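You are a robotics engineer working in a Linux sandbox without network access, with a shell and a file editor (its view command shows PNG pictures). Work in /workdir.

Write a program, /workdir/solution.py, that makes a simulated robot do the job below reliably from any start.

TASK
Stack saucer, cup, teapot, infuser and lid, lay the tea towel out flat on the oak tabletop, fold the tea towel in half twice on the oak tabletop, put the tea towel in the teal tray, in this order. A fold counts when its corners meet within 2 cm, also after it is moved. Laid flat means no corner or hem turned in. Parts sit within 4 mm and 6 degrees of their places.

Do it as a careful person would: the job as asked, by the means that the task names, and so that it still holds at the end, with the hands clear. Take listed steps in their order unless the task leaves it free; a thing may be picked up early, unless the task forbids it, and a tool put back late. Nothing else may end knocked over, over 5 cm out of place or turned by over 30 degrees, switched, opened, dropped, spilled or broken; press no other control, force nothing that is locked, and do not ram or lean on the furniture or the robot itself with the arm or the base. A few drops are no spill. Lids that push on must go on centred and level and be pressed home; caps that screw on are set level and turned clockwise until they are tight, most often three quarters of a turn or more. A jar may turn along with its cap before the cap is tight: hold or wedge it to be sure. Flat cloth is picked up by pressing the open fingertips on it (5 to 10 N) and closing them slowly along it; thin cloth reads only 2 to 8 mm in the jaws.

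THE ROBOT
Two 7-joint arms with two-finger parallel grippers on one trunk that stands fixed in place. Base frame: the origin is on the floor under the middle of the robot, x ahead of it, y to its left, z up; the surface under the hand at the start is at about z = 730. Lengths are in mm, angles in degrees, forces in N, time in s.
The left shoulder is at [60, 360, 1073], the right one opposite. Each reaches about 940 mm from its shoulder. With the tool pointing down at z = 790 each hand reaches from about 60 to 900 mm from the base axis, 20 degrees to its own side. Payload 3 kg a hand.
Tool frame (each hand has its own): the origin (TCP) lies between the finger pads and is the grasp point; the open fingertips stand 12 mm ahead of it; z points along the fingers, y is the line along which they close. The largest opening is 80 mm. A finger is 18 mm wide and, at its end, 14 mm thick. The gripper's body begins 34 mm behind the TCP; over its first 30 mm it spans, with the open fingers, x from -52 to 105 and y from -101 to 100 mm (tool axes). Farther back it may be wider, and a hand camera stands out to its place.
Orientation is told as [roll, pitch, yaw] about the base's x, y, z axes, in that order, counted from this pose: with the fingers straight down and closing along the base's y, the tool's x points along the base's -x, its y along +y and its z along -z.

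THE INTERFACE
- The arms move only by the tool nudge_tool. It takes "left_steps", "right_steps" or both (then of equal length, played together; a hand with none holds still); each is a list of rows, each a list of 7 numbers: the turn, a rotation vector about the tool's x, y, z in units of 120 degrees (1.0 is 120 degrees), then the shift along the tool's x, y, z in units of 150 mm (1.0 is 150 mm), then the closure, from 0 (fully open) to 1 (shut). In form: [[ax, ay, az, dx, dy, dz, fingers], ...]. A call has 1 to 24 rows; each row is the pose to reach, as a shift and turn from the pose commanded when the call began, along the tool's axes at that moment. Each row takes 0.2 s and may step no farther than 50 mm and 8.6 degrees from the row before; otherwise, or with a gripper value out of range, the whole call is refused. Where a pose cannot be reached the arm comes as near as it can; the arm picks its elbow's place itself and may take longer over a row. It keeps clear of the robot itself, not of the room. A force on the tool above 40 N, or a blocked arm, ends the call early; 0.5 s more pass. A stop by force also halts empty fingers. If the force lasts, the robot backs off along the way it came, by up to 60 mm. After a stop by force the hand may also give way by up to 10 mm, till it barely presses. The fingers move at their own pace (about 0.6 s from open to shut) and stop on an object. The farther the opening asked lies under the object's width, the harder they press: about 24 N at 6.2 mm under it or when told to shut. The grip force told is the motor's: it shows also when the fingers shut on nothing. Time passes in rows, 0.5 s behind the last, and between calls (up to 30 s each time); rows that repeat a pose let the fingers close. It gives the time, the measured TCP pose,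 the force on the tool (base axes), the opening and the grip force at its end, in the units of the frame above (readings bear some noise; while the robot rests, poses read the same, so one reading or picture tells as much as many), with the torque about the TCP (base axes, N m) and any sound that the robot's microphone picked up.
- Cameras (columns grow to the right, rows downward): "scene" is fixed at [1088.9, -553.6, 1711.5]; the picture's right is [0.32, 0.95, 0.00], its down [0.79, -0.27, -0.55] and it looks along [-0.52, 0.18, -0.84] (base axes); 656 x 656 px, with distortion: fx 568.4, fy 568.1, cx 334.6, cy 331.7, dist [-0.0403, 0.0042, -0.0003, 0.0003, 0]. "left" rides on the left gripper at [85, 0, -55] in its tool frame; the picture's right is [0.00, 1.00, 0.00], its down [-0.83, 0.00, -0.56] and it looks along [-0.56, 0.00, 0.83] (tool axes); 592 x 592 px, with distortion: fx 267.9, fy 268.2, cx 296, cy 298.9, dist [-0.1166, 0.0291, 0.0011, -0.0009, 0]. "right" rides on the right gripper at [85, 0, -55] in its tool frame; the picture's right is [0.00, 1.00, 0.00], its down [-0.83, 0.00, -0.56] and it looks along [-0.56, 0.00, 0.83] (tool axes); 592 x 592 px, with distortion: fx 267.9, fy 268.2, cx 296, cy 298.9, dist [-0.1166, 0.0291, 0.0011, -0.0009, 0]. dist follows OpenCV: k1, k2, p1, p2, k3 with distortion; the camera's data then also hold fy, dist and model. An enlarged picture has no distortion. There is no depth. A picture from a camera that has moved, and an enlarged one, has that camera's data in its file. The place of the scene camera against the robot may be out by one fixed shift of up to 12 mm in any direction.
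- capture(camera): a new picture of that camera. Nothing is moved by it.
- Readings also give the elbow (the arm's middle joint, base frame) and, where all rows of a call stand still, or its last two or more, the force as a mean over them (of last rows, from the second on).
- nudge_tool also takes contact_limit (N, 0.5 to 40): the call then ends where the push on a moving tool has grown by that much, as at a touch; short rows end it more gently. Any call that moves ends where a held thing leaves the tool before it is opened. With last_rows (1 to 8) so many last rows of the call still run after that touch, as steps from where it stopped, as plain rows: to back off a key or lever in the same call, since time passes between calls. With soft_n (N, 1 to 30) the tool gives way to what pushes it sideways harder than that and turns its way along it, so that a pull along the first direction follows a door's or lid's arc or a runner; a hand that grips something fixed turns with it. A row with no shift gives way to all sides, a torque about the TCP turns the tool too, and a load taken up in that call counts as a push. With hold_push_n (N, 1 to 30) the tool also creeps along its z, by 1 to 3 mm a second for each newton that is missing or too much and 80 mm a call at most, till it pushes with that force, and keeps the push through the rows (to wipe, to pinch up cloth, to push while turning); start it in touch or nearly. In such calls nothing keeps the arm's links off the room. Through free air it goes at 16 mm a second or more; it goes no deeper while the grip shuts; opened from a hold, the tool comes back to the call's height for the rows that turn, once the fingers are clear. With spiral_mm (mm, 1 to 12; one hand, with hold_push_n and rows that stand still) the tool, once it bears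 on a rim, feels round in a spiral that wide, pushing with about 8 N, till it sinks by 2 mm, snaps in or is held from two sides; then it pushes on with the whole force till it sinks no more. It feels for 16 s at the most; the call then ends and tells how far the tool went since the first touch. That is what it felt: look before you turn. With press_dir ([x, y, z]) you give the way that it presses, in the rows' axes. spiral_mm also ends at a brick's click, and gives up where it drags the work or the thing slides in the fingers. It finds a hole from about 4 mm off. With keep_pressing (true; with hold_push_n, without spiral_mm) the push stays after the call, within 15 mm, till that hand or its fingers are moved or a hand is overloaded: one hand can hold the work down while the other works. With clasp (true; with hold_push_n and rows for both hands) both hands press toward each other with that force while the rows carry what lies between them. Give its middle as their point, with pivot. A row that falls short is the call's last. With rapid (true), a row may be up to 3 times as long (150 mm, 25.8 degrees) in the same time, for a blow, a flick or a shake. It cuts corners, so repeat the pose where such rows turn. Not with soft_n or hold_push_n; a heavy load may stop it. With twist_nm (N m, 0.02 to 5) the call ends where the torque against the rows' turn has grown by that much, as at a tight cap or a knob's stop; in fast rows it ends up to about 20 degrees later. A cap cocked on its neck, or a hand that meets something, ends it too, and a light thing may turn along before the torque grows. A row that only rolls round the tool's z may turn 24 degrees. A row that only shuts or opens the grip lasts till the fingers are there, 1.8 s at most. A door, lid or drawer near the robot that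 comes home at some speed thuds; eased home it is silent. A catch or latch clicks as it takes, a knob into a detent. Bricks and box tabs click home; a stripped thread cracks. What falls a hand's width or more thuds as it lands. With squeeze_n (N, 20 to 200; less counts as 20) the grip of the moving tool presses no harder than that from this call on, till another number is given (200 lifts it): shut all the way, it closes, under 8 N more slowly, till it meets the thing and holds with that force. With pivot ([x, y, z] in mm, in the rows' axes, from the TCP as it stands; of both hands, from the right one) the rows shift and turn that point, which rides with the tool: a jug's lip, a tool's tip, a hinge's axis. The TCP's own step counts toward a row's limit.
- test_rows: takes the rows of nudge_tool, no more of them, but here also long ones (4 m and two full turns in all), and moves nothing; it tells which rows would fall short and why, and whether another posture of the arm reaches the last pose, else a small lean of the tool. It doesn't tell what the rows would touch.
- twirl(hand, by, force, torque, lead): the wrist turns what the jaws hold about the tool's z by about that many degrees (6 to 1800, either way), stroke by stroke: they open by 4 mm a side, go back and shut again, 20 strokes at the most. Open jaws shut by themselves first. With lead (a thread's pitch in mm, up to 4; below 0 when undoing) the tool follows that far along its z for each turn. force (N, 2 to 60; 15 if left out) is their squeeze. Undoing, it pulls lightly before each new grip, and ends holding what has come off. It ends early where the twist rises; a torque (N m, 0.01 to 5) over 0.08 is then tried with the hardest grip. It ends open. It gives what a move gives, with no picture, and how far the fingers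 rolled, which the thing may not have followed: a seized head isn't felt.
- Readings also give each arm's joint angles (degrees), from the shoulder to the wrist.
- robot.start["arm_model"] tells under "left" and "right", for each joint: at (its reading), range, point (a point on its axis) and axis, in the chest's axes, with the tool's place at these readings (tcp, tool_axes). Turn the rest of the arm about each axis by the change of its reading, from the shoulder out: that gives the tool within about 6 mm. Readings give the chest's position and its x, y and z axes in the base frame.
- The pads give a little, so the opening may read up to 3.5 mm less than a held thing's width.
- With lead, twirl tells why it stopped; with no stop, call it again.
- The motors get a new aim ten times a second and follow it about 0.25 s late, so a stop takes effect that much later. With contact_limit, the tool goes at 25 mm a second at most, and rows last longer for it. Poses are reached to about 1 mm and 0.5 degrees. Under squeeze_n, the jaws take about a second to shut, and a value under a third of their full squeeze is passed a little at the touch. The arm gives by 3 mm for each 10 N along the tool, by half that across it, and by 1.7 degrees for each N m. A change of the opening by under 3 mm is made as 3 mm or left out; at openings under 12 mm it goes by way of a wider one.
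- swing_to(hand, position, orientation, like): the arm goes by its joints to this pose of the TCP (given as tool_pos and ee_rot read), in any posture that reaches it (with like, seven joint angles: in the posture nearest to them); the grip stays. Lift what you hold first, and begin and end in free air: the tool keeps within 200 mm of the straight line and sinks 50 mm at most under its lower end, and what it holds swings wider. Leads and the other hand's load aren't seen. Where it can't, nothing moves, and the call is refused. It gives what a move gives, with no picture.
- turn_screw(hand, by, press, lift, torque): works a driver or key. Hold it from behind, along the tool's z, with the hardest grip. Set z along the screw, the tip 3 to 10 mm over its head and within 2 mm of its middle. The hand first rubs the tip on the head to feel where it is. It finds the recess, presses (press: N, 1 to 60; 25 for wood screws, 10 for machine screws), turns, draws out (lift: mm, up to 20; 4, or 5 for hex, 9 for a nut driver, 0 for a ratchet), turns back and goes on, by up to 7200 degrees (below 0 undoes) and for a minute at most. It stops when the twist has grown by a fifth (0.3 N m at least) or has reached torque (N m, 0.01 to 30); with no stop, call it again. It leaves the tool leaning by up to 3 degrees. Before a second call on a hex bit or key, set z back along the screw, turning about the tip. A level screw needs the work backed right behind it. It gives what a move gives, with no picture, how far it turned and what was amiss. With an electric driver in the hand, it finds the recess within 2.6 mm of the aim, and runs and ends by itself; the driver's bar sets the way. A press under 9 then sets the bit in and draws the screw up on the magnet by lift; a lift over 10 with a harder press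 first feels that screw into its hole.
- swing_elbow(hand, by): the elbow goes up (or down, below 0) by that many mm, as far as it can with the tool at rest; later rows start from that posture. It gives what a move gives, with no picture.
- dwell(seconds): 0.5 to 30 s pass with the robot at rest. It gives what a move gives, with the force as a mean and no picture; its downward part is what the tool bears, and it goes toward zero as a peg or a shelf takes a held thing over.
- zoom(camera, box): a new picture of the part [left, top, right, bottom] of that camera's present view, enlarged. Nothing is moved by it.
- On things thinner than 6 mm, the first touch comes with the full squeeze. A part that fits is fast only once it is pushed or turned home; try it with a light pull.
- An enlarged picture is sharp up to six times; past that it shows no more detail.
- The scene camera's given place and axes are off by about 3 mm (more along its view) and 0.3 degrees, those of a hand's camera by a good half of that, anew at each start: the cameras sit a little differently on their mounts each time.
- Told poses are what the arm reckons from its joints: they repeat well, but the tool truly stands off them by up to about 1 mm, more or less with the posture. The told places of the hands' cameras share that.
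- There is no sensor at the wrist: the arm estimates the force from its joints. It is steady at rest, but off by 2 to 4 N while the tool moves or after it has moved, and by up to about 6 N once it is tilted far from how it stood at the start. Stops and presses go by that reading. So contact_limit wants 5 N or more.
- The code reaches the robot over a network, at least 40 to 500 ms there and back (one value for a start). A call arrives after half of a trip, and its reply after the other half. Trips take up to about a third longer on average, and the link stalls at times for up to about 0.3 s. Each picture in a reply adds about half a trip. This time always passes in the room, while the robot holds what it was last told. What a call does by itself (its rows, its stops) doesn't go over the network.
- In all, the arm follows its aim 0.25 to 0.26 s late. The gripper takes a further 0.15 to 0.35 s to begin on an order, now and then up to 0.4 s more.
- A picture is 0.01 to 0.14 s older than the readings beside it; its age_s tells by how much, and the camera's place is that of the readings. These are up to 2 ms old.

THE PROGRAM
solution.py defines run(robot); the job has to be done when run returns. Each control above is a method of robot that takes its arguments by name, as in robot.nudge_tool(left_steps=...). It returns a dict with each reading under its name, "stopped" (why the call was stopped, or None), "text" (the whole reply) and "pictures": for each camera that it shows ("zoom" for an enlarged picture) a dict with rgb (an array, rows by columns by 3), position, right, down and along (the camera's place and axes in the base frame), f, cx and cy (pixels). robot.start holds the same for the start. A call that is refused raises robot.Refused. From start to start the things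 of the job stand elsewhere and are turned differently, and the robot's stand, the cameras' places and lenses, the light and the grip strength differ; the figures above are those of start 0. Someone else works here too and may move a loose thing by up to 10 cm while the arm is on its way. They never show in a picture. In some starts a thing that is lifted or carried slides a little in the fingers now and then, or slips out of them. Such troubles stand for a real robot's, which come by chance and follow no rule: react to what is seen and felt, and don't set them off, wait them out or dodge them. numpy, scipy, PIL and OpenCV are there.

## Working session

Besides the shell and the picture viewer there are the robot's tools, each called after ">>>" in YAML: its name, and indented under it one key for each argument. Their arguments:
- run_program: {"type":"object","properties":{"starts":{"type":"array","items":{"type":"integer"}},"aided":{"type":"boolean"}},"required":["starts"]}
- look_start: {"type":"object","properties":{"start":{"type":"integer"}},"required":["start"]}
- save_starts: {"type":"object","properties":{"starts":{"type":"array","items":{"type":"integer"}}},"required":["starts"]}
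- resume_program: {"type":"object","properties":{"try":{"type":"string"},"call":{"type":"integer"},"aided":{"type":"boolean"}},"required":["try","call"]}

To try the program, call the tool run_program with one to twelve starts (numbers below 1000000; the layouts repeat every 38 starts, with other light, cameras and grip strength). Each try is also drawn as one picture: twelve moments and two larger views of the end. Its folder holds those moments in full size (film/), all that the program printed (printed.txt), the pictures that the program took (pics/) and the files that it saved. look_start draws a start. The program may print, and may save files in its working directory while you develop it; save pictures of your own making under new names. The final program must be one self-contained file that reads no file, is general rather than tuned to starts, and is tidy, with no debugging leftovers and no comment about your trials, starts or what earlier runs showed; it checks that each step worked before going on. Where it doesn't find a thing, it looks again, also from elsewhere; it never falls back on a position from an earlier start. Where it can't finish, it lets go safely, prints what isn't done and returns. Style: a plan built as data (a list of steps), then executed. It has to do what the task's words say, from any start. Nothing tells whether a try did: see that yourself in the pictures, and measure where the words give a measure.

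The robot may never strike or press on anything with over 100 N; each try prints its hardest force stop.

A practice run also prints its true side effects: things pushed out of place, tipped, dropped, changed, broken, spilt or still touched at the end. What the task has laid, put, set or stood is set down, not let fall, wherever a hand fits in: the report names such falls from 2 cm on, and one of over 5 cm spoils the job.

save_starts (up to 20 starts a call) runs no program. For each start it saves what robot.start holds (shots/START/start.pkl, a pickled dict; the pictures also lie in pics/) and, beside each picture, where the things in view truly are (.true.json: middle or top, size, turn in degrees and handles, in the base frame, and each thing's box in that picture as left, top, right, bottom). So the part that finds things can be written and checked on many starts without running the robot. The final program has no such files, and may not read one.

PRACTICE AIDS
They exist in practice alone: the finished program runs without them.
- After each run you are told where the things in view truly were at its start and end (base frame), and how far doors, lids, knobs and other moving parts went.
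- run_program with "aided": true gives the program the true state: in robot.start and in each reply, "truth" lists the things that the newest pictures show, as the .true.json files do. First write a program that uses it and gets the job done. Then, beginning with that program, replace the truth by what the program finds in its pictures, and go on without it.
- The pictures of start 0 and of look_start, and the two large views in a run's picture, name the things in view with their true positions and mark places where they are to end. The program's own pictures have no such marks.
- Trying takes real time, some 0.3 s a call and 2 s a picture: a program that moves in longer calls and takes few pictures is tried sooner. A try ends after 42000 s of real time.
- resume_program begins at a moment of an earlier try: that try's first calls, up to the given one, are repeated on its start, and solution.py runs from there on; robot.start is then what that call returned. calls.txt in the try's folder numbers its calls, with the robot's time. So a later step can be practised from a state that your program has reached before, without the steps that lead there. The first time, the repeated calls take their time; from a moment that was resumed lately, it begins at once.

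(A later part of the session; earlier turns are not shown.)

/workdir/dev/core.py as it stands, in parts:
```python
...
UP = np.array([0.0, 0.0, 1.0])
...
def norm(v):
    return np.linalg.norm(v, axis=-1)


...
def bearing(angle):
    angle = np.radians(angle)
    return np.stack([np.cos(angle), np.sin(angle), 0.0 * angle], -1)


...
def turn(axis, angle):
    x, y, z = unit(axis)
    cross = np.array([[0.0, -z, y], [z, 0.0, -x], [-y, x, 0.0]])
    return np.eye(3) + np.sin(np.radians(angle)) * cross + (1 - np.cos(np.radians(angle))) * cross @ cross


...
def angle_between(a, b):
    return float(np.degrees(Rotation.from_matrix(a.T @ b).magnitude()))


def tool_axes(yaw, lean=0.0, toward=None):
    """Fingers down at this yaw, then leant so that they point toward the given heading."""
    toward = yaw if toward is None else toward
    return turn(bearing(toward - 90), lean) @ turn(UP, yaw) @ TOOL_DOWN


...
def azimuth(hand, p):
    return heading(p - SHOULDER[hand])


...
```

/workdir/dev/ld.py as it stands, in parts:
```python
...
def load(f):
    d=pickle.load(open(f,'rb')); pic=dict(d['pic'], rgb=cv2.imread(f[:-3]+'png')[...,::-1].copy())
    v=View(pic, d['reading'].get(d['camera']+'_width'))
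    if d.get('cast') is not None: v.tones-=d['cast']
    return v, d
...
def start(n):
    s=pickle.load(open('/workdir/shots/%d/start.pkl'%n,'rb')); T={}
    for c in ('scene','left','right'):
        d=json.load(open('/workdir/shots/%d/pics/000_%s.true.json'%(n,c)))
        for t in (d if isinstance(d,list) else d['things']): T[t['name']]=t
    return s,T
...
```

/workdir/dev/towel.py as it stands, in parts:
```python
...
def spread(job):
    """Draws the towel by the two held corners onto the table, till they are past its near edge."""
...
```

```bash
cd /workdir; for n in 1 3 26 7 2 10 9 12 19 6 17 13; do echo "== $n"; grep -E '^   > (STATE|FAILED|stretch|pinch|laid|shift)|Traceback|Error' runs/038_start$n/log.txt | sed -E 's/TRUE[^ ]* / /; s/   > //; s/outline//' | cut -c1-60 | tr '\n' ';' | sed 's/STATE/\nS/g'; echo; done
```

```text
== 1

S 0 5.90;pinch (1.50 5.40)  0.27;stretch 369.28  0.19;FAILED the hands do not get to the towel;
S 1 68.00;pinch (2.70 3.60)  0.2;stretch 359.86  0.21;FAILED the hands do not get to the towel;
S 2 135.70;pinch (2.40 3.60)  0.26;stretch 373.34  0.21;FAILED the hands do not get to the towel;
S 3 193.20;pinch (1.80 3.60)  0.18;FAILED no way was found to hang the towel by its diagonal;FAILED again the way of the left hand was barred;Traceback (most recent call last):;
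== 3

S 0 6.20;pinch (2.50 4.00)  0.28;stretch 380.20  0.22;pinch (0.00)  0.45;pinch (0.00)  0.47;FAILED the towel's next corner was not gripped;
S 1 88.80;pinch (2.50 2.20)  0.28;FAILED no way was found to hang the towel by its diagonal;
S 2 135.70;pinch (2.50 2.20)  0.27;stretch 305.22  0.16;FAILED the hands do not get to the towel;
S 3 198.90;FAILED the way of the left and the right hand was barred;
S 4 214.80;FAILED the way of the left and the right hand was barred;
S 5 231.00;FAILED the way of the left and the right hand was barred;
== 26

S 0 6.50;pinch (0.00 3.50)  0.23;FAILED the towel was not gripped by both hands;
S 1 41.30;pinch (2.90 2.90)  0.2;FAILED no way was found to hang the towel by its diagonal;
S 2 97.50;pinch (3.80 2.30)  0.24;stretch 376.40  0.15;FAILED the hands do not get to the towel;
S 3 153.70;pinch (2.30 3.50)  0.24;stretch 349.66  0.13;FAILED the hands do not get to the towel;
S 4 206.80;pinch (2.00 4.10)  0.25;stretch 334.12  0.15;pinch (2.30)  0.32;stretch 199.03  0.1;laid (71% sure 1.00)  0.72;
S 5 301.70;
== 7

S 0 5.50;pinch (2.60 5.30)  0.21;stretch 389.98  0.26;pinch (2.30)  0.43;stretch 238.54  0.1;laid (65% sure 1.00)  0.77;
S 1 109.00;
== 2

S 0 7.30;pinch (1.90 3.50)  0.25;FAILED the hands did not get through with the towel;
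S 1 59.50;pinch (0.00 3.60)  0.24;FAILED the towel was not gripped by both hands;
S 2 100.20;pinch (2.40 11.30)  0.18;stretch 284.05  0.18;FAILED the hands do not get to the towel;
S 3 171.00;pinch (5.60 2.30)  0.25;stretch 441.30  0.15;pinch (2.50)  0.36;stretch 306.50  0.29;FAILED the hands did not have a short edge of the towel;
S 4 260.10;pinch (2.50 0.00)  0.31;FAILED the towel was not gripped by both hands;
S 5 300.90;
== 10

S 0 8.30;pinch (3.00 2.00)  0.22;stretch 416.06  0.26;FAILED the hands do not get to the towel;
S 1 63.60;pinch (3.50 1.30)  0.21;stretch 334.84  0.18;FAILED the hands do not get to the towel;
S 2 111.10;pinch (1.70 0.00)  0.28;FAILED the towel was not gripped by both hands;
S 3 152.40;pinch (2.70 3.00)  0.21;stretch 282.14  0.13;FAILED the hands do not get to the towel;
S 4 211.10;pinch (2.00 4.00)  0.24;stretch 251.52  0.15;FAILED the hands do not get to the towel;
S 5 263.90;pinch (4.70 2.30)  0.23;stretch 265.02  0.18;FAILED the hands do not get to the towel;
== 9

S 0 5.80;pinch (2.20 3.30)  0.23;FAILED the hands did not get through with the towel;
S 1 47.70;pinch (2.20 2.20)  0.25;FAILED the hands did not get through with the towel;
S 2 92.00;pinch (2.20)  0.22;shift ([-139.4, 20.0, 70.0] [-120.0, 0.0, 70.0] [-120.0, 0.0;
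S 3 133.50;pinch (2.20 2.60)  0.21;FAILED no way was found to hang the towel by its diagonal;
S 4 182.20;pinch (3.30 2.20)  0.22;FAILED the hands did not get through with the towel;
S 5 228.90;pinch (2.20 3.30)  0.18;FAILED the hands did not get through with the towel;
== 12

S 0 5.50;pinch (7.80 3.50)  0.23;stretch 385.80  0.21;FAILED the hands do not get to the towel;
S 1 62.70;pinch (2.20 6.40)  0.22;FAILED the hands did not get through with the towel;
S 2 108.10;pinch (2.40 2.40)  0.18;stretch 274.59  0.16;pinch (2.60)  0.27;FAILED no way was found to spread the towel;
S 3 192.80;pinch (1.90 3.50)  0.22;stretch 320.49  0.16;FAILED the hands do not get to the towel;
S 4 248.40;pinch (1.90 7.00)  0.24;stretch 391.69  0.16;pinch (2.20)  0.36;stretch 268.15  0.14;FAILED the towel was not seen;
S 5 343.10;
== 19

S 0 5.20;pinch (2.40 7.60)  0.22;stretch 346.11  0.23;pinch (2.40)  0.39;stretch 245.03  0.1;laid (39% sure 1.00)  0.51;
S 1 88.50;pinch (0.00 2.40)  0.79;FAILED the towel was not gripped by both hands;
S 2 137.90;pinch (2.40 2.40)  0.24;stretch 367.40  0.17;pinch (1.60)  0.35;stretch 303.81  0.21;FAILED the hands did not have a short edge of the towel;
S 3 208.30;pinch (3.20 2.40)  0.23;stretch 370.60  0.18;FAILED the hands do not get to the towel;
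S 4 260.70;pinch (5.60 2.80)  0.21;stretch 268.50  0.16;FAILED the way of the left hand was barred;
S 5 313.90;
== 6

S 0 6.00;pinch (0.00 3.20)  0.25;FAILED the towel was not gripped by both hands;
S 1 41.70;pinch (2.80 1.40)  0.3;FAILED no way was found to hang the towel by its diagonal;FAILED again the way of the left hand was barred;
S 2 75.70;pinch (2.30 2.50)  0.3;stretch 311.10  0.14;pinch (2.30)  0.29;stretch 283.60  0.12;FAILED the towel was not seen;
S 3 164.80;pinch (2.00 2.80)  0.22;FAILED no way was found to hang the towel by its diagonal;
S 4 207.50;FAILED the way of the left and the right hand was barred;
S 5 223.90;pinch (4.00 0.00)  0.19;FAILED the towel was not gripped by both hands;
== 17

S 0 6.40;pinch (8.50 5.00)  0.27;FAILED the towel slipped out of the fingers;
S 1 49.60;pinch (3.80 4.20)  0.2;FAILED no way was found to hang the towel by its diagonal;
S 2 104.80;pinch (2.50 3.20)  0.27;stretch 290.68  0.18;pinch (2.00)  0.24;FAILED no way was found to spread the towel;
S 3 205.40;pinch (6.80 3.80)  0.17;FAILED no way was found to hang the towel by its diagonal;
S 4 253.80;pinch (0.00 0.00)  0.2;FAILED the towel was not gripped by both hands;
S 5 290.60;
== 13

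S 0 6.70;pinch (2.40 2.20)  0.23;stretch 365.70  0.22;pinch (0.00)  0.36;pinch (0.00)  0.36;FAILED the towel's next corner was not gripped;
S 1 102.40;pinch (2.20 3.20)  0.2;stretch 321.59  0.18;FAILED the hands do not get to the towel;
S 2 165.50;pinch (2.20 4.80)  0.18;FAILED the hands did not get through with the towel;
S 3 210.00;pinch (6.40 2.00)  0.22;stretch 291.01  0.14;pinch (2.40)  0.32;stretch 296.57  0.14;FAILED the hands did not have a short edge of the towel;
S 4 286.60;pinch (1.80 2.80)  0.23;FAILED no way was found to hang the towel by its diagonal;FAILED again the way of the left hand was barred;Traceback (most recent call last):;
```

```bash
cd /workdir; for n in 2 9 12 13; do echo "== $n"; grep -B3 -m2 'did not get through' runs/038_start$n/log.txt | grep -v 'convey' | cut -c1-330; done; echo; for n in 3 6 19; do echo "== $n"; grep -B2 -m1 'was barred' runs/038_start$n/log.txt | cut -c1-330; done
```

```text
== 2
   > choose hang the towel by its  20.57 38.70 ((l [-10.0, 80.0, 105.0] -49) (r [-9.0, -359.0, 105.0] 112))
#13 nudge_tool L[18] [463.9, -141.3, 1010.5] [0.3, 0.2, -7.6] F[-0.3, -1.2, -1.5] w1.8/25 R[18] [603.8, -306.6, 1015.3] [-0.1, -0.2, 157.2] F[0.4, 0.9, -0.4] w3.4/25 t=34.1 real=109  left hand out of reach, approached as far as the arm can: row 18 (row 18: the arm would meet the other arm; short by 21.0 mm and 2.0 degrees)
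   > FAILED the hands did not get through with the towel
== 9
   > choose hang the towel by its  22.23 25.29 ((l [-10.0, 120.0, 105.0] -103) (r [-9.0, -319.0, 105.0] 89))
#12 nudge_tool L[18] [478.4, -147.9, 1013.9] [0.0, -0.1, -62.5] F[-1.7, 1.3, -0.5] w2.2/22 R[18] [611.6, -311.6, 1019.0] [0.3, -0.2, 134.3] F[-1.1, 3.1, 1.3] w3.3/27 t=27.0 real=111  left hand out of reach, approached as far as the arm can: row 18 (row 18: the arm would meet the other arm; short by 24.0 mm and 4.0 degrees)
   > FAILED the hands did not get through with the towel
--
   > choose hang the towel by its  21.95 25.00 ((l [-10.0, 120.0, 105.0] -69) (r [-9.0, -319.0, 105.0] 132))
#32 nudge_tool L[18] [475.0, -152.8, 1013.7] [0.0, 0.1, -27.8] F[-1.4, 2.6, -2.0] w2.2/26 R[18] [613.3, -313.4, 1017.2] [-0.1, -0.4, 177.3] F[0.9, 3.2, 0.1] w2.2/24 t=67.5 real=54  left hand out of reach, approached as far as the arm can: row 18 (row 18: the arm would meet the other arm; short by 17.0 mm and 3.0 degrees)
   > FAILED the hands did not get through with the towel
== 12
   > choose hang the towel by its  22.53 25.00 ((l [-10.0, 120.0, 105.0] -71) (r [-9.0, -319.0, 105.0] 125))
#39 nudge_tool L[15] [475.3, -82.8, 1012.0] [-0.2, 0.6, -28.9] F[-1.6, 0.8, 0.5] w2.2/34 R[15] [611.1, -239.7, 1018.2] [0.4, -0.3, 169.9] F[-0.8, 1.1, 0.2] w3.4/34 t=84.6 real=67  left hand out of reach, approached as far as the arm can: row 15 (row 15: the arm would meet the other arm; short by 16.0 mm and 2.0 degrees)
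   > FAILED the hands did not get through with the towel
== 13
   > choose hang the towel by its  22.30 27.54 ((l [-10.0, 100.0, 105.0] -55) (r [-9.0, -339.0, 105.0] 95))
#98 nudge_tool L[18] [505.5, -139.3, 1004.0] [0.0, 0.3, -20.9] F[1.3, 0.0, -1.2] w2.0/39 R[18] [619.6, -311.1, 1007.9] [0.2, -0.3, 133.1] F[-0.5, 0.6, -1.1] w4.4/39 t=185.8 real=75  left hand out of reach, approached as far as the arm can: row 17 (row 17: the arm would meet the other arm; short by 18.0 mm and 4.0 degrees)
   > FAILED the hands did not get through with the towel

== 3
   > reach 0 48.39 ((l [-155.5, 7.4] -14.86 0.08) (r [36.5, -61.6] -31.11 10.00))
#114 nudge_tool L[21] [465.1, -17.4, 875.8] [0.2, 0.0, -13.1] F[-0.1, 0.7, 0.5] w39.6/0 R[21] [648.1, -112.6, 805.1] [0.0, 9.9, -30.8] F[0.5, 0.9, 1.3] w40.0/0 t=205.3 real=11  left hand out of reach, approached as far as the arm can: row 19 (row 19: the arm would meet the other arm; short by 26.0 mm and 2.0 degrees)
   > FAILED the way of the left and the right hand was barred
== 6
#30 nudge_tool L[3] [448.2, -63.2, 838.9] [0.4, -9.7, 15.6] F[-0.1, -0.5, 0.4] w79.6/0 t=63.5 real=12 
#31 nudge_tool L[21] [489.2, 37.3, 868.0] [-0.2, -8.5, 19.8] F[-0.8, -0.1, 1.1] w79.6/0 t=64.9 real=16  left hand out of reach, approached as far as the arm can: row 3 (row 3: the arm would meet the other arm; short by 10.0 mm and 0.0 degrees)
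   > FAILED again the way of the left hand was barred
== 19
#160 test_rows  real=4  left hand would fall short: row 1 (row 1: the arm would meet the other arm; short by 134.0 mm and 62.0 degrees; another posture of the arm reaches the last pose)
#162 nudge_tool L[17] [615.5, -40.6, 952.2] [-8.9, -4.2, -13.6] F[-0.2, 0.6, 1.3] w80.0/0 t=296.3 real=24  left hand out of reach, approached as far as the arm can: row 9 (row 9: the arm would meet the other arm; short by 13.0 mm and 9.0 degrees)
   > FAILED the way of the left hand was barred
```

```bash
cd /workdir; for n in 1 3 26 7 2 10 9 12 19 6 17 13; do echo "== $n"; grep -E '^   > (air|tips)' runs/038_start$n/log.txt | head -4 | sed 's/\.0//g' | cut -c6-230; done
```

```text
== 1
air plain span 358 [[333,-28,-146],[360,-7,-55],[123,-17,-162],[-33,-16,-27]] [97, 259, 207, 386]
air V span 358 [[332,-20,-148],[360,-6,-56],[124,-11,-164],[-33,-16,-28]] [96, 258, 209, 385]
tips [-79.6, -121.5, 0] (([-8, -252] 81) ([66, -282] 45) ([80, -252] 117) ([92, -299] 72) ([134, -269] 60) ([129, -220] 87) ([121, -210] 76) ([110, -149] 129) ([69, -1] 135) ([64, 31] 30) ([-19, 9] 102) ([-82, -62] 96)) TRUE[
air plain span 348 [[272,16,-120],[310,8,-38],[-11,42,-71],[-40,-15,-71]] [90, 325, 64, 318]
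== 3
air plain span 369 [[280,6,-155],[393,31,-10],[118,-41,-208],[-10,1,-45]] [185, 346, 212, 311]
air V span 369 [[279,5,-158],[392,31,-11],[117,-79,-203],[-10,0,-45]] [187, 353, 218, 311]
tips [-40, -120, 0] (([24, -174] 132) ([91, -238] 86) ([209, -358] 104) ([275, -399] 51) ([118, -172] 22) ([171, -181] 38) ([169, -118] 132) ([190, -21] 86) ([120, -35] 100) ([166, -6] 93) ([160, 49] 53) ([-63, 4] 92)) TRUE[[
tips [-40, -120, 0] (([25, -175] 128) ([100, -242] 85) ([226, -368] 69) ([279, -400] 50) ([122, -174] 23) ([169, -118] 132) ([190, -20] 88) ([119, -34] 98) ([166, -3] 94) ([155, 63] 95) ([-61, 1] 89)) TRUE[[21,-171,3],[139,-2
== 26
air plain span 366 [[28,11,-193],[-3,14,-25],[311,-38,-113],[347,-1,-123]] [171, 330, 52, 325]
tips [8, -140, 0] (([62, -249] 136) ([205, -412] 36) ([187, -67] 104) ([193, -46] 91)) TRUE[[31,61,2],[152,35,37],[68,-231,14],[111,-234,1]] 0.39
air plain span 339 [[336,7,-80],[271,37,-138],[32,-5,-54],[53,-26,-176]] [91, 257, 125, 300]
tips [-55.6, -121.5, 0] (([186, -259] 88) ([130, 51] 79) ([8, 0] 137) ([-42, -49] 101)) TRUE[[157,-306,5],[102,-249,1],[65,-25,51],[-43,-53,7]] 0.34
== 7
air plain span 379 [[290,8,-193],[402,-6,4],[146,-51,-181],[-7,11,-29]] [227, 319, 225, 339]
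air V span 379 [[287,3,-197],[401,-6,3],[144,-78,-180],[-7,12,-29]] [230, 324, 232, 339]
tips [-55.6, -121.5, 0] (([40, -235] 89) ([103, -273] 69) ([116, -279] 111) ([198, -313] 64) ([171, -180] 71) ([170, -163] 122) ([81, 67] 94) ([-73, -113] 96)) TRUE[[31,-236,12],[185,-305,20],[-75,-118,1],[70,34,76]] 0.44
air plain span 230 [[7,21,-360],[258,5,-330],[251,-7,-12],[-11,7,-29]] [253, 318, 263, 331]
== 2
air plain span 274 [[-11,-36,-31],[31,11,-186],[220,-25,-39],[245,-39,-9]] [167, 242, 41, 258]
air V span 273 [[-12,-36,-31],[30,3,-186],[220,-24,-38],[244,-40,-8]] [165, 242, 41, 257]
tips [-62.2, -3.9, 0] (([44, -210] 63) ([-7, -227] 78) ([49, -276] 117) ([117, -243] 89) ([136, -214] 82) ([213, 58] 126) ([146, 85] 30) ([-10, 22] 100)) TRUE[[59,38,78],[-11,25,4],[-13,-227,11],[13,-247,46]] 0.31
air plain span 431 [[427,-16,-18],[265,-16,-179],[1,-4,-62],[139,-7,-199]] [228, 289, 194, 340]
== 10
air plain span 406 [[266,2,-225],[438,24,-20],[103,35,-120],[3,0,-28]] [268, 349, 140, 328]
tips [-160, -20, 0] (([-60, -157] 115) ([24, -157] 103) ([48, 73] 26) ([54, 104] 83) ([39, 165] 19)) TRUE[[-89,-113,2],[-33,-138,13],[-1,61,1],[-10,110,76]] 0.28
air plain span 324 [[56,-2,-33],[0,18,-198],[307,73,-175],[299,6,-62]] [175, 313, 131, 244]
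tips [-131.9, -134.3, 0] (([-114, -199] 96) ([-49, -420] 45) ([-29, -420] 51)) TRUE[[91,-81,2],[38,75,1],[-71,-145,3],[-43,-252,41]] 0.5
== 9
== 12
air plain span 376 [[292,18,-192],[392,-5,-24],[122,26,-157],[-11,-6,-25]] [197, 302, 190, 347]
air V span 376 [[289,41,-193],[392,-4,-25],[119,55,-156],[-11,-5,-25]] [202, 308, 195, 348]
tips [-196.6, -110.5, 0] (([-202, -228] 101) ([-177, -248] 103) ([-183, -369] 32) ([-180, -420] 83) ([64, -166] 135) ([74, -156] 40) ([84, -98] 44) ([51, -81] 75) ([-2, -113] 17) ([-198, -191] 99)) TRUE[[-194,-175,19],[-183,-
air plain span 264 [[3,-9,-118],[59,-24,-242],[203,-47,-31],[148,-8,-132]] [136, 256, 121, 145]
== 19
air plain span 336 [[261,-15,-135],[343,5,-11],[138,-43,-210],[15,17,-73]] [150, 289, 194, 256]
tips [-55.6, -121.5, 0] (([-91, -154] 95) ([117, -197] 115) ([125, -195] 114) ([166, -235] 65) ([103, 15] 85) ([10, 15] 105)) TRUE[[57,-206,4],[175,-229,41],[-94,-159,1],[69,25,30]] 0.4
air plain span 238 [[-49,34,-298],[182,-8,-345],[251,-12,-26],[-1,-4,-76]] [240, 326, 258, 230]
air plain span 357 [[358,29,-36],[211,-3,-146],[-27,-25,-87],[86,10,-242]] [186, 247, 195, 341]
== 6
air plain span 300 [[163,12,-194],[315,-21,-49],[128,-12,-204],[-12,36,-91]] [212, 242, 187, 205]
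air V span 299 [[163,22,-194],[314,-21,-49],[131,9,-204],[-12,35,-91]] [213, 241, 184, 204]
tips [-16, -120, 0] (([104, -249] 128) ([273, -409] 24) ([252, -133] 123) ([222, -59] 84) ([153, 39] 98) ([9, -35] 98)) TRUE[[29,-109,1],[110,-206,56],[6,-34,6],[56,8,1]] 0.31
air plain span 275 [[283,30,-226],[282,-29,-46],[-12,-9,-24],[-1,1,-237]] [189, 296, 213, 286]
== 17
air plain span 281 [[238,23,-193],[200,48,-34],[133,-14,-183],[-11,23,-49]] [165, 174, 200, 289]
air V span 280 [[235,21,-196],[201,47,-39],[133,-7,-186],[-8,22,-49]] [162, 171, 199, 284]
tips [-178.3, -50.1, 0] (([-161, -180] 60) ([-63, -196] 109) ([-13, -211] 23) ([-5, -156] 0) ([-19, -184] 37) ([42, -120] 45) ([24, -92] 77) ([-85, -57] 95) ([-159, -89] 92)) TRUE[[-164,-90,2],[-82,-197,52],[-88,-57,1],[59,-1
== 13
air plain span 355 [[289,8,-170],[394,-9,-43],[118,-33,-206],[-9,1,-29]] [165, 321, 221, 330]
tips [-148.6, -90.5, 0] (([-168, -406] 109) ([-88, -420] 106) ([-64, -359] 40) ([36, -88] 133) ([62, -52] 46) ([-63, 10] 92) ([-147, -136] 99)) TRUE[[-147,-133,1],[-153,-287,67],[-64,12,1],[35,-74,9]] 0.36
tips [-148.6, -90.5, 0] (([-181, -400] 100) ([-134, -420] 74) ([-97, -365] 38) ([51, -71] 109) ([54, -51] 45) ([-66, 12] 95) ([-145, -133] 106)) TRUE[[-148,-134,1],[-152,-286,67],[-66,13,1],[31,-68,8]] 0.36
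air plain span 311 [[273,13,-154],[304,14,-48],[56,-26,-172],[16,-6,-66]] [110, 279, 114, 272]
```

```bash
cd /workdir
python - <<'E'
import pickle,numpy as np
s=pickle.load(open('shots/3/start.pkl','rb'))
m=s['arm_model']
for h in m:
    print(h, m[h].keys() if isinstance(m[h],dict) else type(m[h]))
    for k,v in m[h].items():
        if isinstance(v,list) and isinstance(v[0],dict):
            for j in v: print('  ',j)
        else: print('  ',k,v)
print([k for k in s if k not in('pictures',)])
for n in range(0,38):
    s=pickle.load(open('shots/%d/start.pkl'%n,'rb')); print(n,s['chest position'],end='; ') if n<4 else None
E
for n in 3 13 26 6; do grep -B7 -m1 'pinch (0.00' runs/038_start$n/log.txt | cut -c1-200; done
```

```text
left dict_keys(['at', 'range', 'point', 'axis', 'slides', 'tcp', 'tool_axes'])
   at [6.96, -5.18, 4.61, 128.02, 0.59, 57.21, 11.34]
   range [[-164.0, 164.0], [-99.0, 99.0], [-164.0, 164.0], [6.0, 174.0], [-164.0, 164.0], [-33.0, 179.0], [-209.0, 119.0]]
   point [[60.0, 360.0, 0.0], [60.0, 360.0, 0.0], [31.7, 363.5, 314.7], [112.2, 346.9, 322.1], [472.3, 274.4, 183.1], [472.3, 274.4, 183.1], [558.4, 257.1, 76.0]]
   axis [[0.0, 0.0, -1.0], [0.1213, 0.9926, 0.0], [0.0895, -0.0109, -0.9959], [0.2003, 0.9797, 0.0072], [-0.8238, 0.1644, 0.5425], [0.1948, 0.9808, -0.0014], [0.0014, 0.0012, 1.0]]
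   slides [False, False, False, False, False, False, False]
   tcp [558.3, 257.0, -24.0]
   tool_axes [[-1.0, -0.0018, 0.0014], [-0.0018, 1.0, -0.0012], [-0.0014, -0.0012, -1.0]]
right dict_keys(['at', 'range', 'point', 'axis', 'slides', 'tcp', 'tool_axes'])
   at [16.24, -4.56, 4.99, 138.2, 0.51, 46.29, 20.83]
   range [[-164.0, 164.0], [-99.0, 99.0], [-164.0, 164.0], [6.0, 174.0], [-164.0, 164.0], [-33.0, 179.0], [-209.0, 119.0]]
   point [[60.0, -360.0, 0.0], [60.0, -360.0, 0.0], [35.9, -367.0, 315.0], [112.5, -337.2, 321.5], [425.1, -217.4, 116.2], [425.1, -217.4, 116.2], [507.5, -186.1, 9.2]]
   axis [[0.0, 0.0, 1.0], [-0.2796, 0.9601, 0.0], [-0.0763, -0.0222, 0.9968], [-0.3619, 0.9322, -0.0069], [0.6762, 0.2574, -0.6903], [-0.3561, 0.9345, -0.0004], [0.0011, -0.0001, -1.0]]
   slides [False, False, False, False, False, False, False]
   tcp [507.6, -186.1, -90.8]
   tool_axes [[-1.0, -0.0005, -0.0011], [-0.0005, 1.0, -0.0001], [0.0011, -0.0001, -1.0]]
['stopped', 'text', 'time_s', 'left_tool_pos', 'left_ee_rot', 'left_wrist_force', 'left_wrist_torque', 'left_width', 'left_finger_force', 'left_joint angles', 'left_elbow', 'right_tool_pos', 'right_ee_rot', 'right_wrist_force', 'right_wrist_torque', 'right_width', 'right_finger_force', 'right_joint angles', 'right_elbow', 'chest position', 'chest axes', 'arm_model']
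0 [0.1, 0.0, 1072.9]; 1 [-0.1, -0.0, 1073.0]; 2 [-0.0, -0.1, 1072.9]; 3 [-0.1, 0.1, 1072.9]; #25 capture left real=6 
   > tips [-40.0, -120.0, 0.0] (([24.0, -174.0] 132) ([91.0, -238.0] 86) ([209.0, -358.0] 104) ([275.0, -399.0] 51) ([118.0, -172.0] 22) ([171.0, -181.0] 38) ([169.0, -118.0] 132) ([190.0, -21.0] 86) 
   > reach 0 32.43 ((l [-31.8, 9.4] -60.03 0.08))
#27 nudge_tool L[5] [580.3, -38.0, 803.0] [0.1, 0.2, -60.1] F[0.3, 1.8, 0.0] w40.0/0 t=46.7 real=20 
#28 nudge_tool L[2] [580.4, -39.0, 751.3] [0.2, 0.2, -60.0] F[-1.1, -0.4, 0.4] w40.0/0 t=47.9 real=18 
#29 nudge_tool L[13] [581.1, -39.5, 743.5] [0.1, -0.1, -60.0] F[-1.32, 0.19, 5.89] w0.0/18 t=53.0 real=67 
#30 nudge_tool L[1] [581.2, -38.1, 748.2] [0.1, 0.1, -60.0] F[-0.7, 1.3, -0.1] w0.0/18 t=53.9 real=12 
   > pinch (0.00) TRUE[[21,-171,3],[139,-251,93],[-64,2,1],[136,95,1]] 0.45
#25 capture left real=6 
   > tips [-148.6, -90.5, 0.0] (([-168.0, -406.0] 109) ([-88.0, -420.0] 106) ([-64.0, -359.0] 40) ([36.0, -88.0] 133) ([62.0, -52.0] 46) ([-63.0, 10.0] 92) ([-147.0, -136.0] 99)) TRUE[[-147,-133,1],[-
   > reach 0 34.64 ((l [-40.9, -12.8] -115.80 0.08))
#27 nudge_tool L[9] [660.2, 6.2, 803.2] [0.1, 0.1, -70.7] F[1.5, 0.7, -0.7] w40.0/0 t=53.4 real=24 
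#28 nudge_tool L[2] [659.0, 5.9, 751.0] [0.1, 0.0, -70.7] F[1.3, 0.8, 0.5] w40.0/0 t=55.3 real=14 
#29 nudge_tool L[13] [661.6, 5.9, 744.9] [0.5, 0.1, -70.6] F[0.97, 1.07, 5.64] w0.0/29 t=59.1 real=45 
#30 nudge_tool L[1] [659.1, 6.6, 748.6] [0.1, 0.2, -70.6] F[1.2, -0.3, 0.3] w0.0/28 t=60.0 real=13 
   > pinch (0.00) TRUE[[-148,-134,1],[-151,-287,66],[-80,16,1],[21,-58,9]] 0.36
#5 test_rows  real=4  left hand would fall short: row 1, 2 (row 1: joint 7 at its end (1 is at the shoulder); short by 271.0 mm and 69.0 degrees; another posture of the arm reaches the last pose)
#6 test_rows  real=2  left hand would fall short: row 1, 2 (row 1: joint 2, 7 at its end (1 is at the shoulder); short by 275.0 mm and 70.0 degrees; another posture of the arm reaches the last pose)
   > reach 2 28.95 ((l [-4.1, 85.1] 46.13 0.08) (r [-181.9, -74.7] 52.55 0.08))
#8 nudge_tool L[20] [507.5, 35.2, 803.8] [0.1, -0.1, 46.4] F[-1.3, -1.2, 1.0] w40.0/0 R[20] [328.8, -125.0, 804.2] [0.3, 0.1, 52.6] F[0.6, 1.4, -2.4] w40.3/0 t=13.0 real=17 
#9 nudge_tool L[2] [507.5, 34.6, 752.2] [0.0, -0.1, 46.4] F[0.1, -1.7, 2.6] w40.0/0 R[2] [329.2, -124.8, 751.7] [0.0, 0.0, 52.5] F[0.2, 1.2, -1.0] w40.3/0 t=14.2 real=15 
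#10 nudge_tool L[13] [507.4, 35.2, 744.8] [-0.3, -0.1, 46.0] F[-0.27, -1.36, 4.98] w11.6/0 R[13] [330.3, -123.7, 748.5] [-0.2, -0.5, 52.6] F[0.7, 0.1, 5.99] w11.9/2 t=17.9 real=82 STOP stopped in row 
#11 nudge_tool L[1] [507.0, 35.3, 752.6] [-0.3, -0.1, 45.9] F[0.4, -1.7, 2.3] w0.0/32 R[1] [330.3, -124.7, 756.2] [-0.1, -0.5, 52.6] F[0.3, 0.5, -2.3] w3.5/7 t=19.4 real=28 
   > pinch (0.00 3.50) TRUE[[-169,-2,10],[-199,-68,1],[-99,-63,26],[-24,80,2]] 0.23
   > STATE 0 6.00
   > flat [-72.2, -3.2, 0.0] -8.10 [143.1, 171.2] [10.3, 12.6, 30.4, 18.3] 22.37 TRUE[[-139,-5,10],[-163,-82,3],[-85,-37,59],[-38,118,1]] 0.25
   > reach 0 30.12 ((l [-34.4, 86.7] 54.30 0.08) (r [-161.9, -75.9] 62.82 0.08))
#6 nudge_tool L[21] [577.1, 36.3, 803.5] [0.1, 0.1, 54.0] F[-0.4, 0.7, 0.7] w40.1/0 R[21] [448.6, -125.6, 804.1] [0.2, -0.1, 62.8] F[-1.4, -0.9, 0.1] w40.0/0 t=12.1 real=17 
#7 nudge_tool L[2] [576.9, 36.9, 751.7] [0.1, 0.1, 54.1] F[-0.2, 0.1, 1.2] w40.1/0 R[2] [448.5, -125.6, 751.8] [0.2, -0.1, 62.8] F[-1.0, -0.1, 0.1] w40.0/0 t=13.1 real=13 
#8 nudge_tool L[13] [577.6, 36.2, 744.1] [-0.4, 0.0, 54.1] F[0.21, 0.17, 5.63] w0.0/34 R[13] [449.0, -125.1, 745.0] [-0.3, 0.0, 62.9] F[-0.98, -0.81, 5.98] w4.1/44 t=20.2 real=150 
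#9 nudge_tool L[1] [576.6, 36.8, 748.2] [-0.2, 0.0, 54.1] F[0.1, -0.8, -0.8] w0.0/34 R[1] [448.1, -125.9, 750.3] [-0.1, 0.1, 62.8] F[0.7, -1.0, 0.8] w3.2/44 t=21.1 real=22 
   > pinch (0.00 3.20) TRUE[[-138,-5,9],[-180,-70,1],[-67,-13,46],[-34,117,1]] 0.25
```

```bash
cd /workdir; cat > dev/ik.py <<'E'
exec(open('/workdir/dev/ld.py').read())
S0=pickle.load(open('/workdir/shots/3/start.pkl','rb')); M=S0['arm_model']; CH=np.array([0,0,1073.])
def fk(h,q):
    m=M[h]; R=np.eye(3); t=np.zeros(3); P=[];A=[]
    for a,p,d in zip(np.array(m['axis']),np.array(m['point']),np.array(q)-m['at']):
        P.append(R@p+t+CH); A.append(R@a); r=turn(a,d); t=t+R@(p-r@p); R=R@r
    return R@m['tcp']+t+CH, R@np.array(m['tool_axes']).T, np.array(P), np.array(A)
def ik(h,q,p,axes,n=30):
    q=np.array(q,float); lo,hi=np.array(M[h]['range']).T
    for _ in range(n):
        c,R,P,A=fk(h,q); e=np.r_[(p-c)/300,Rotation.from_matrix(axes@R.T).as_rotvec()]
        J=np.vstack([np.cross(A,c-P).T/300,A.T]); Ji=J.T@np.linalg.inv(J@J.T+1e-3*np.eye(6))
        x=(q-(lo+hi)/2)/((hi-lo)/2); g=-0.05*x**5; g[2]-=0.003*x[2]
        q=np.clip(q+np.degrees(np.clip(Ji@e+(np.eye(7)-Ji@J)@g,-.2,.2)),lo,hi)
    c,R,P,A=fk(h,q); return q,norm(c-p),angle_between(R,axes),P
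def follow(h,poses,q=None):
    q=M[h]['at'] if q is None else q; p0,a0=fk(h,q)[:2]; worst=0
    for p,a in poses:
        w=Rotation.from_matrix(a0.T@a).as_rotvec(); n=int(max(norm(p-p0)/60,norm(w)/0.2))+1
        for s in np.arange(1,n+1)/n:
            q,e,r,P=ik(h,q,p0+(p-p0)*s,a0@Rotation.from_rotvec(w*s).as_matrix(),5)
        q,e,r,P=ik(h,q,p,a,10); worst=max(worst,e); p0,a0=p,a
    return q,worst,P
E
cat > /tmp/t.py <<'E'
exec(open('/workdir/dev/ik.py').read())
for h,s,tip in (('right',1,(540,-70,1080)),('left',-1,(540,-70,1130)),('left',-1,(620,-70,1130)),('left',-1,(480,-300,1130)),('right',1,(480,-300,1080))):
    tip=np.array(tip,float)
    for beta in (20,45,70,95):
        y=azimuth(h,tip)+s*beta; d=bearing(y)
        q,w,P=follow(h,[(tip-d*150+UP*50,tool_axes(y)),(tip-d*150+UP*50,tool_axes(y,85))]); q1=q
        a=tool_axes(y,125); q,w2,P=follow(h,[(tip-a[:,2]*80,a),(tip,a)],q)
        print(h,tip[:2],beta,'look',q1.astype(int),int(w),'take',q.astype(int),int(w2),'elb',P[3].astype(int),'wr',P[4].astype(int))
E
python /tmp/t.py
```

```text
right [540. -70.] 20 look [ 89 -80 -67 174  21 -32 -85] 3 take [ 130  -99 -108  134  -74  -33  -56] 209 elb [ 320 -542  997] wr [ 412 -167  925]
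right [540. -70.] 45 look [  43  -23  -44  147   83   65 -130] 0 take [  44   20  -31  139  136  119 -151] 0 elb [ 217 -265 1342] wr [ 447 -267 1024]
right [540. -70.] 70 look [   8    9  -17  118   75  104 -130] 0 take [   8   27    0  123  106  121 -145] 0 elb [ 275 -326 1315] wr [ 531 -286 1020]
right [540. -70.] 95 look [  -7   34    5   80   63  120 -123] 0 take [  -7   40   19  105   84  124 -133] 0 elb [ 324 -366 1264] wr [ 608 -272 1010]
left [540. -70.] 20 look [  64  -30  -30  146  126   27 -147] 0 take [  60   15  -25  133  162   97 -160] 0 elb [ 168  240 1357] wr [ 411  107 1079]
left [540. -70.] 45 look [  22   -8   -9  133   93   73 -124] 0 take [  25   20    1  124  133  102 -149] 0 elb [ 228  275 1339] wr [ 483  140 1073]
left [540. -70.] 70 look [  -2   16   12  102   76   97 -119] 0 take [   0   33   26  108  104  104 -137] 0 elb [ 297  321 1294] wr [ 562  144 1064]
left [540. -70.] 95 look [  -4   55   34   49   52  114 -101] 0 take [  -8   54   44   88   77  107 -119] 0 elb [ 355  347 1211] wr [ 629  118 1046]
left [620. -70.] 20 look [  44  -16  -16  137  127   35 -141] 0 take [  36   22   -5  120  160   90 -163] 0 elb [ 222  249 1334] wr [ 481  100 1080]
left [620. -70.] 45 look [   7    0    4  122   96   71 -123] 0 take [   9   29   17  110  129   93 -150] 0 elb [ 278  298 1307] wr [ 549  135 1073]
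left [620. -70.] 70 look [ -13   27   26   89   71   89 -114] 0 take [  -9   47   40   93   96   92 -134] 0 elb [ 340  351 1240] wr [ 621  144 1061]
left [620. -70.] 95 look [-12  65  80  34  16 102 -92] 142 take [ -14   77   67   70   55   92 -107] 0 elb [ 384  365 1111] wr [ 683  122 1033]
left [ 480. -300.] 20 look [  28   -3   19  124  128   38 -137] 0 take [  27   36   28  100  148   77 -172] 0 elb [ 260  209 1282] wr [ 420  -88 1082]
left [ 480. -300.] 45 look [  -3   15   43  108   90   59 -121] 0 take [  10   52   49   89  109   71 -153] 0 elb [ 327  245 1221] wr [ 488  -81 1075]
left [ 480. -300.] 70 look [   2   48   47   69   52   79 -102] 25 take [  12   68   56   70   78   78 -126] 0 elb [ 348  228 1148] wr [ 544  -98 1053]
left [ 480. -300.] 95 look [ 22  68  63  24   9 107 -87] 106 take [ 29  98 107  22  15  98 -86] 174 elb [ 295  134 1049] wr [ 593 -117 1013]
right [ 480. -300.] 20 look [-30 -99   5 174  89  60 -86] 193 take [-164    9 -164  174 -164  116 -168] 120 elb [  79 -330 1397] wr [ 239 -249 1048]
right [ 480. -300.] 45 look [ 20 -77 -65 169  27  41 -96] 0 take [  66  -87  -97  159   74   40 -168] 0 elb [  10 -682 1073] wr [ 335 -465 1032]
right [ 480. -300.] 70 look [  41  -39  -76  139   43   80 -118] 0 take [  78  -61 -102  147   65   73 -147] 0 elb [  82 -656 1207] wr [ 389 -497 1021]
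right [ 480. -300.] 95 look [   4   21  -43  106   61  133 -142] 0 take [   0   25  -21  128   81  143 -149] 0 elb [ 266 -389 1323] wr [ 484 -517 1023]
```

```bash
cd /workdir; ls; ls dev; wc -l dev/*.py; cat dev/b.sh
```

```text
dev
old
pics
runs
shots
solution.py
start0
view
b.sh
cloth.py
core.py
dbg.py
e1.py
e10.py
e11.py
e12.py
e13.py
e14.py
e2.py
e20.py
e3.py
e4.py
e5.py
e6.py
e7.py
e8.py
e9.py
ex.py
fake.py
ik.py
job.py
k.txt
ld.py
lib0.py
m1.py
m2.py
mock.py
mont.py
p1.py
p10.py
p11.py
p12.py
p13.py
p14.py
p15.py
p2.py
p3.py
p4.py
p5.py
p6.py
p7.py
p8.py
p9.py
show.py
sight.py
stack.py
summ.py
summ2.py
tea.py
top.py
towel.py
tv.py
   280 dev/cloth.py
   345 dev/core.py
    66 dev/dbg.py
    12 dev/e1.py
    22 dev/e10.py
    19 dev/e11.py
    18 dev/e12.py
    11 dev/e13.py
    34 dev/e14.py
    48 dev/e2.py
    45 dev/e20.py
    42 dev/e3.py
    20 dev/e4.py
    10 dev/e5.py
    13 dev/e6.py
    16 dev/e7.py
    19 dev/e8.py
    26 dev/e9.py
    53 dev/ex.py
    34 dev/fake.py
    23 dev/ik.py
   167 dev/job.py
    36 dev/ld.py
    60 dev/lib0.py
    11 dev/m1.py
    21 dev/m2.py
    78 dev/mock.py
    10 dev/mont.py
    30 dev/p1.py
     9 dev/p10.py
    10 dev/p11.py
    14 dev/p12.py
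    16 dev/p13.py
     8 dev/p14.py
     9 dev/p15.py
    23 dev/p2.py
    25 dev/p3.py
    10 dev/p4.py
     9 dev/p5.py
    18 dev/p6.py
    18 dev/p7.py
     9 dev/p8.py
    16 dev/p9.py
    11 dev/show.py
   128 dev/sight.py
   228 dev/stack.py
    22 dev/summ.py
    17 dev/summ2.py
   192 dev/tea.py
    25 dev/top.py
   352 dev/towel.py
    18 dev/tv.py
  2756 total
#!/bin/bash
cd /workdir/dev; cat core.py sight.py tea.py job.py stack.py $(ls cloth.py towel.py 2>/dev/null) dbg.py $1.py > ../solution.py; python -c "import ast;ast.parse(open('../solution.py').read())"
```

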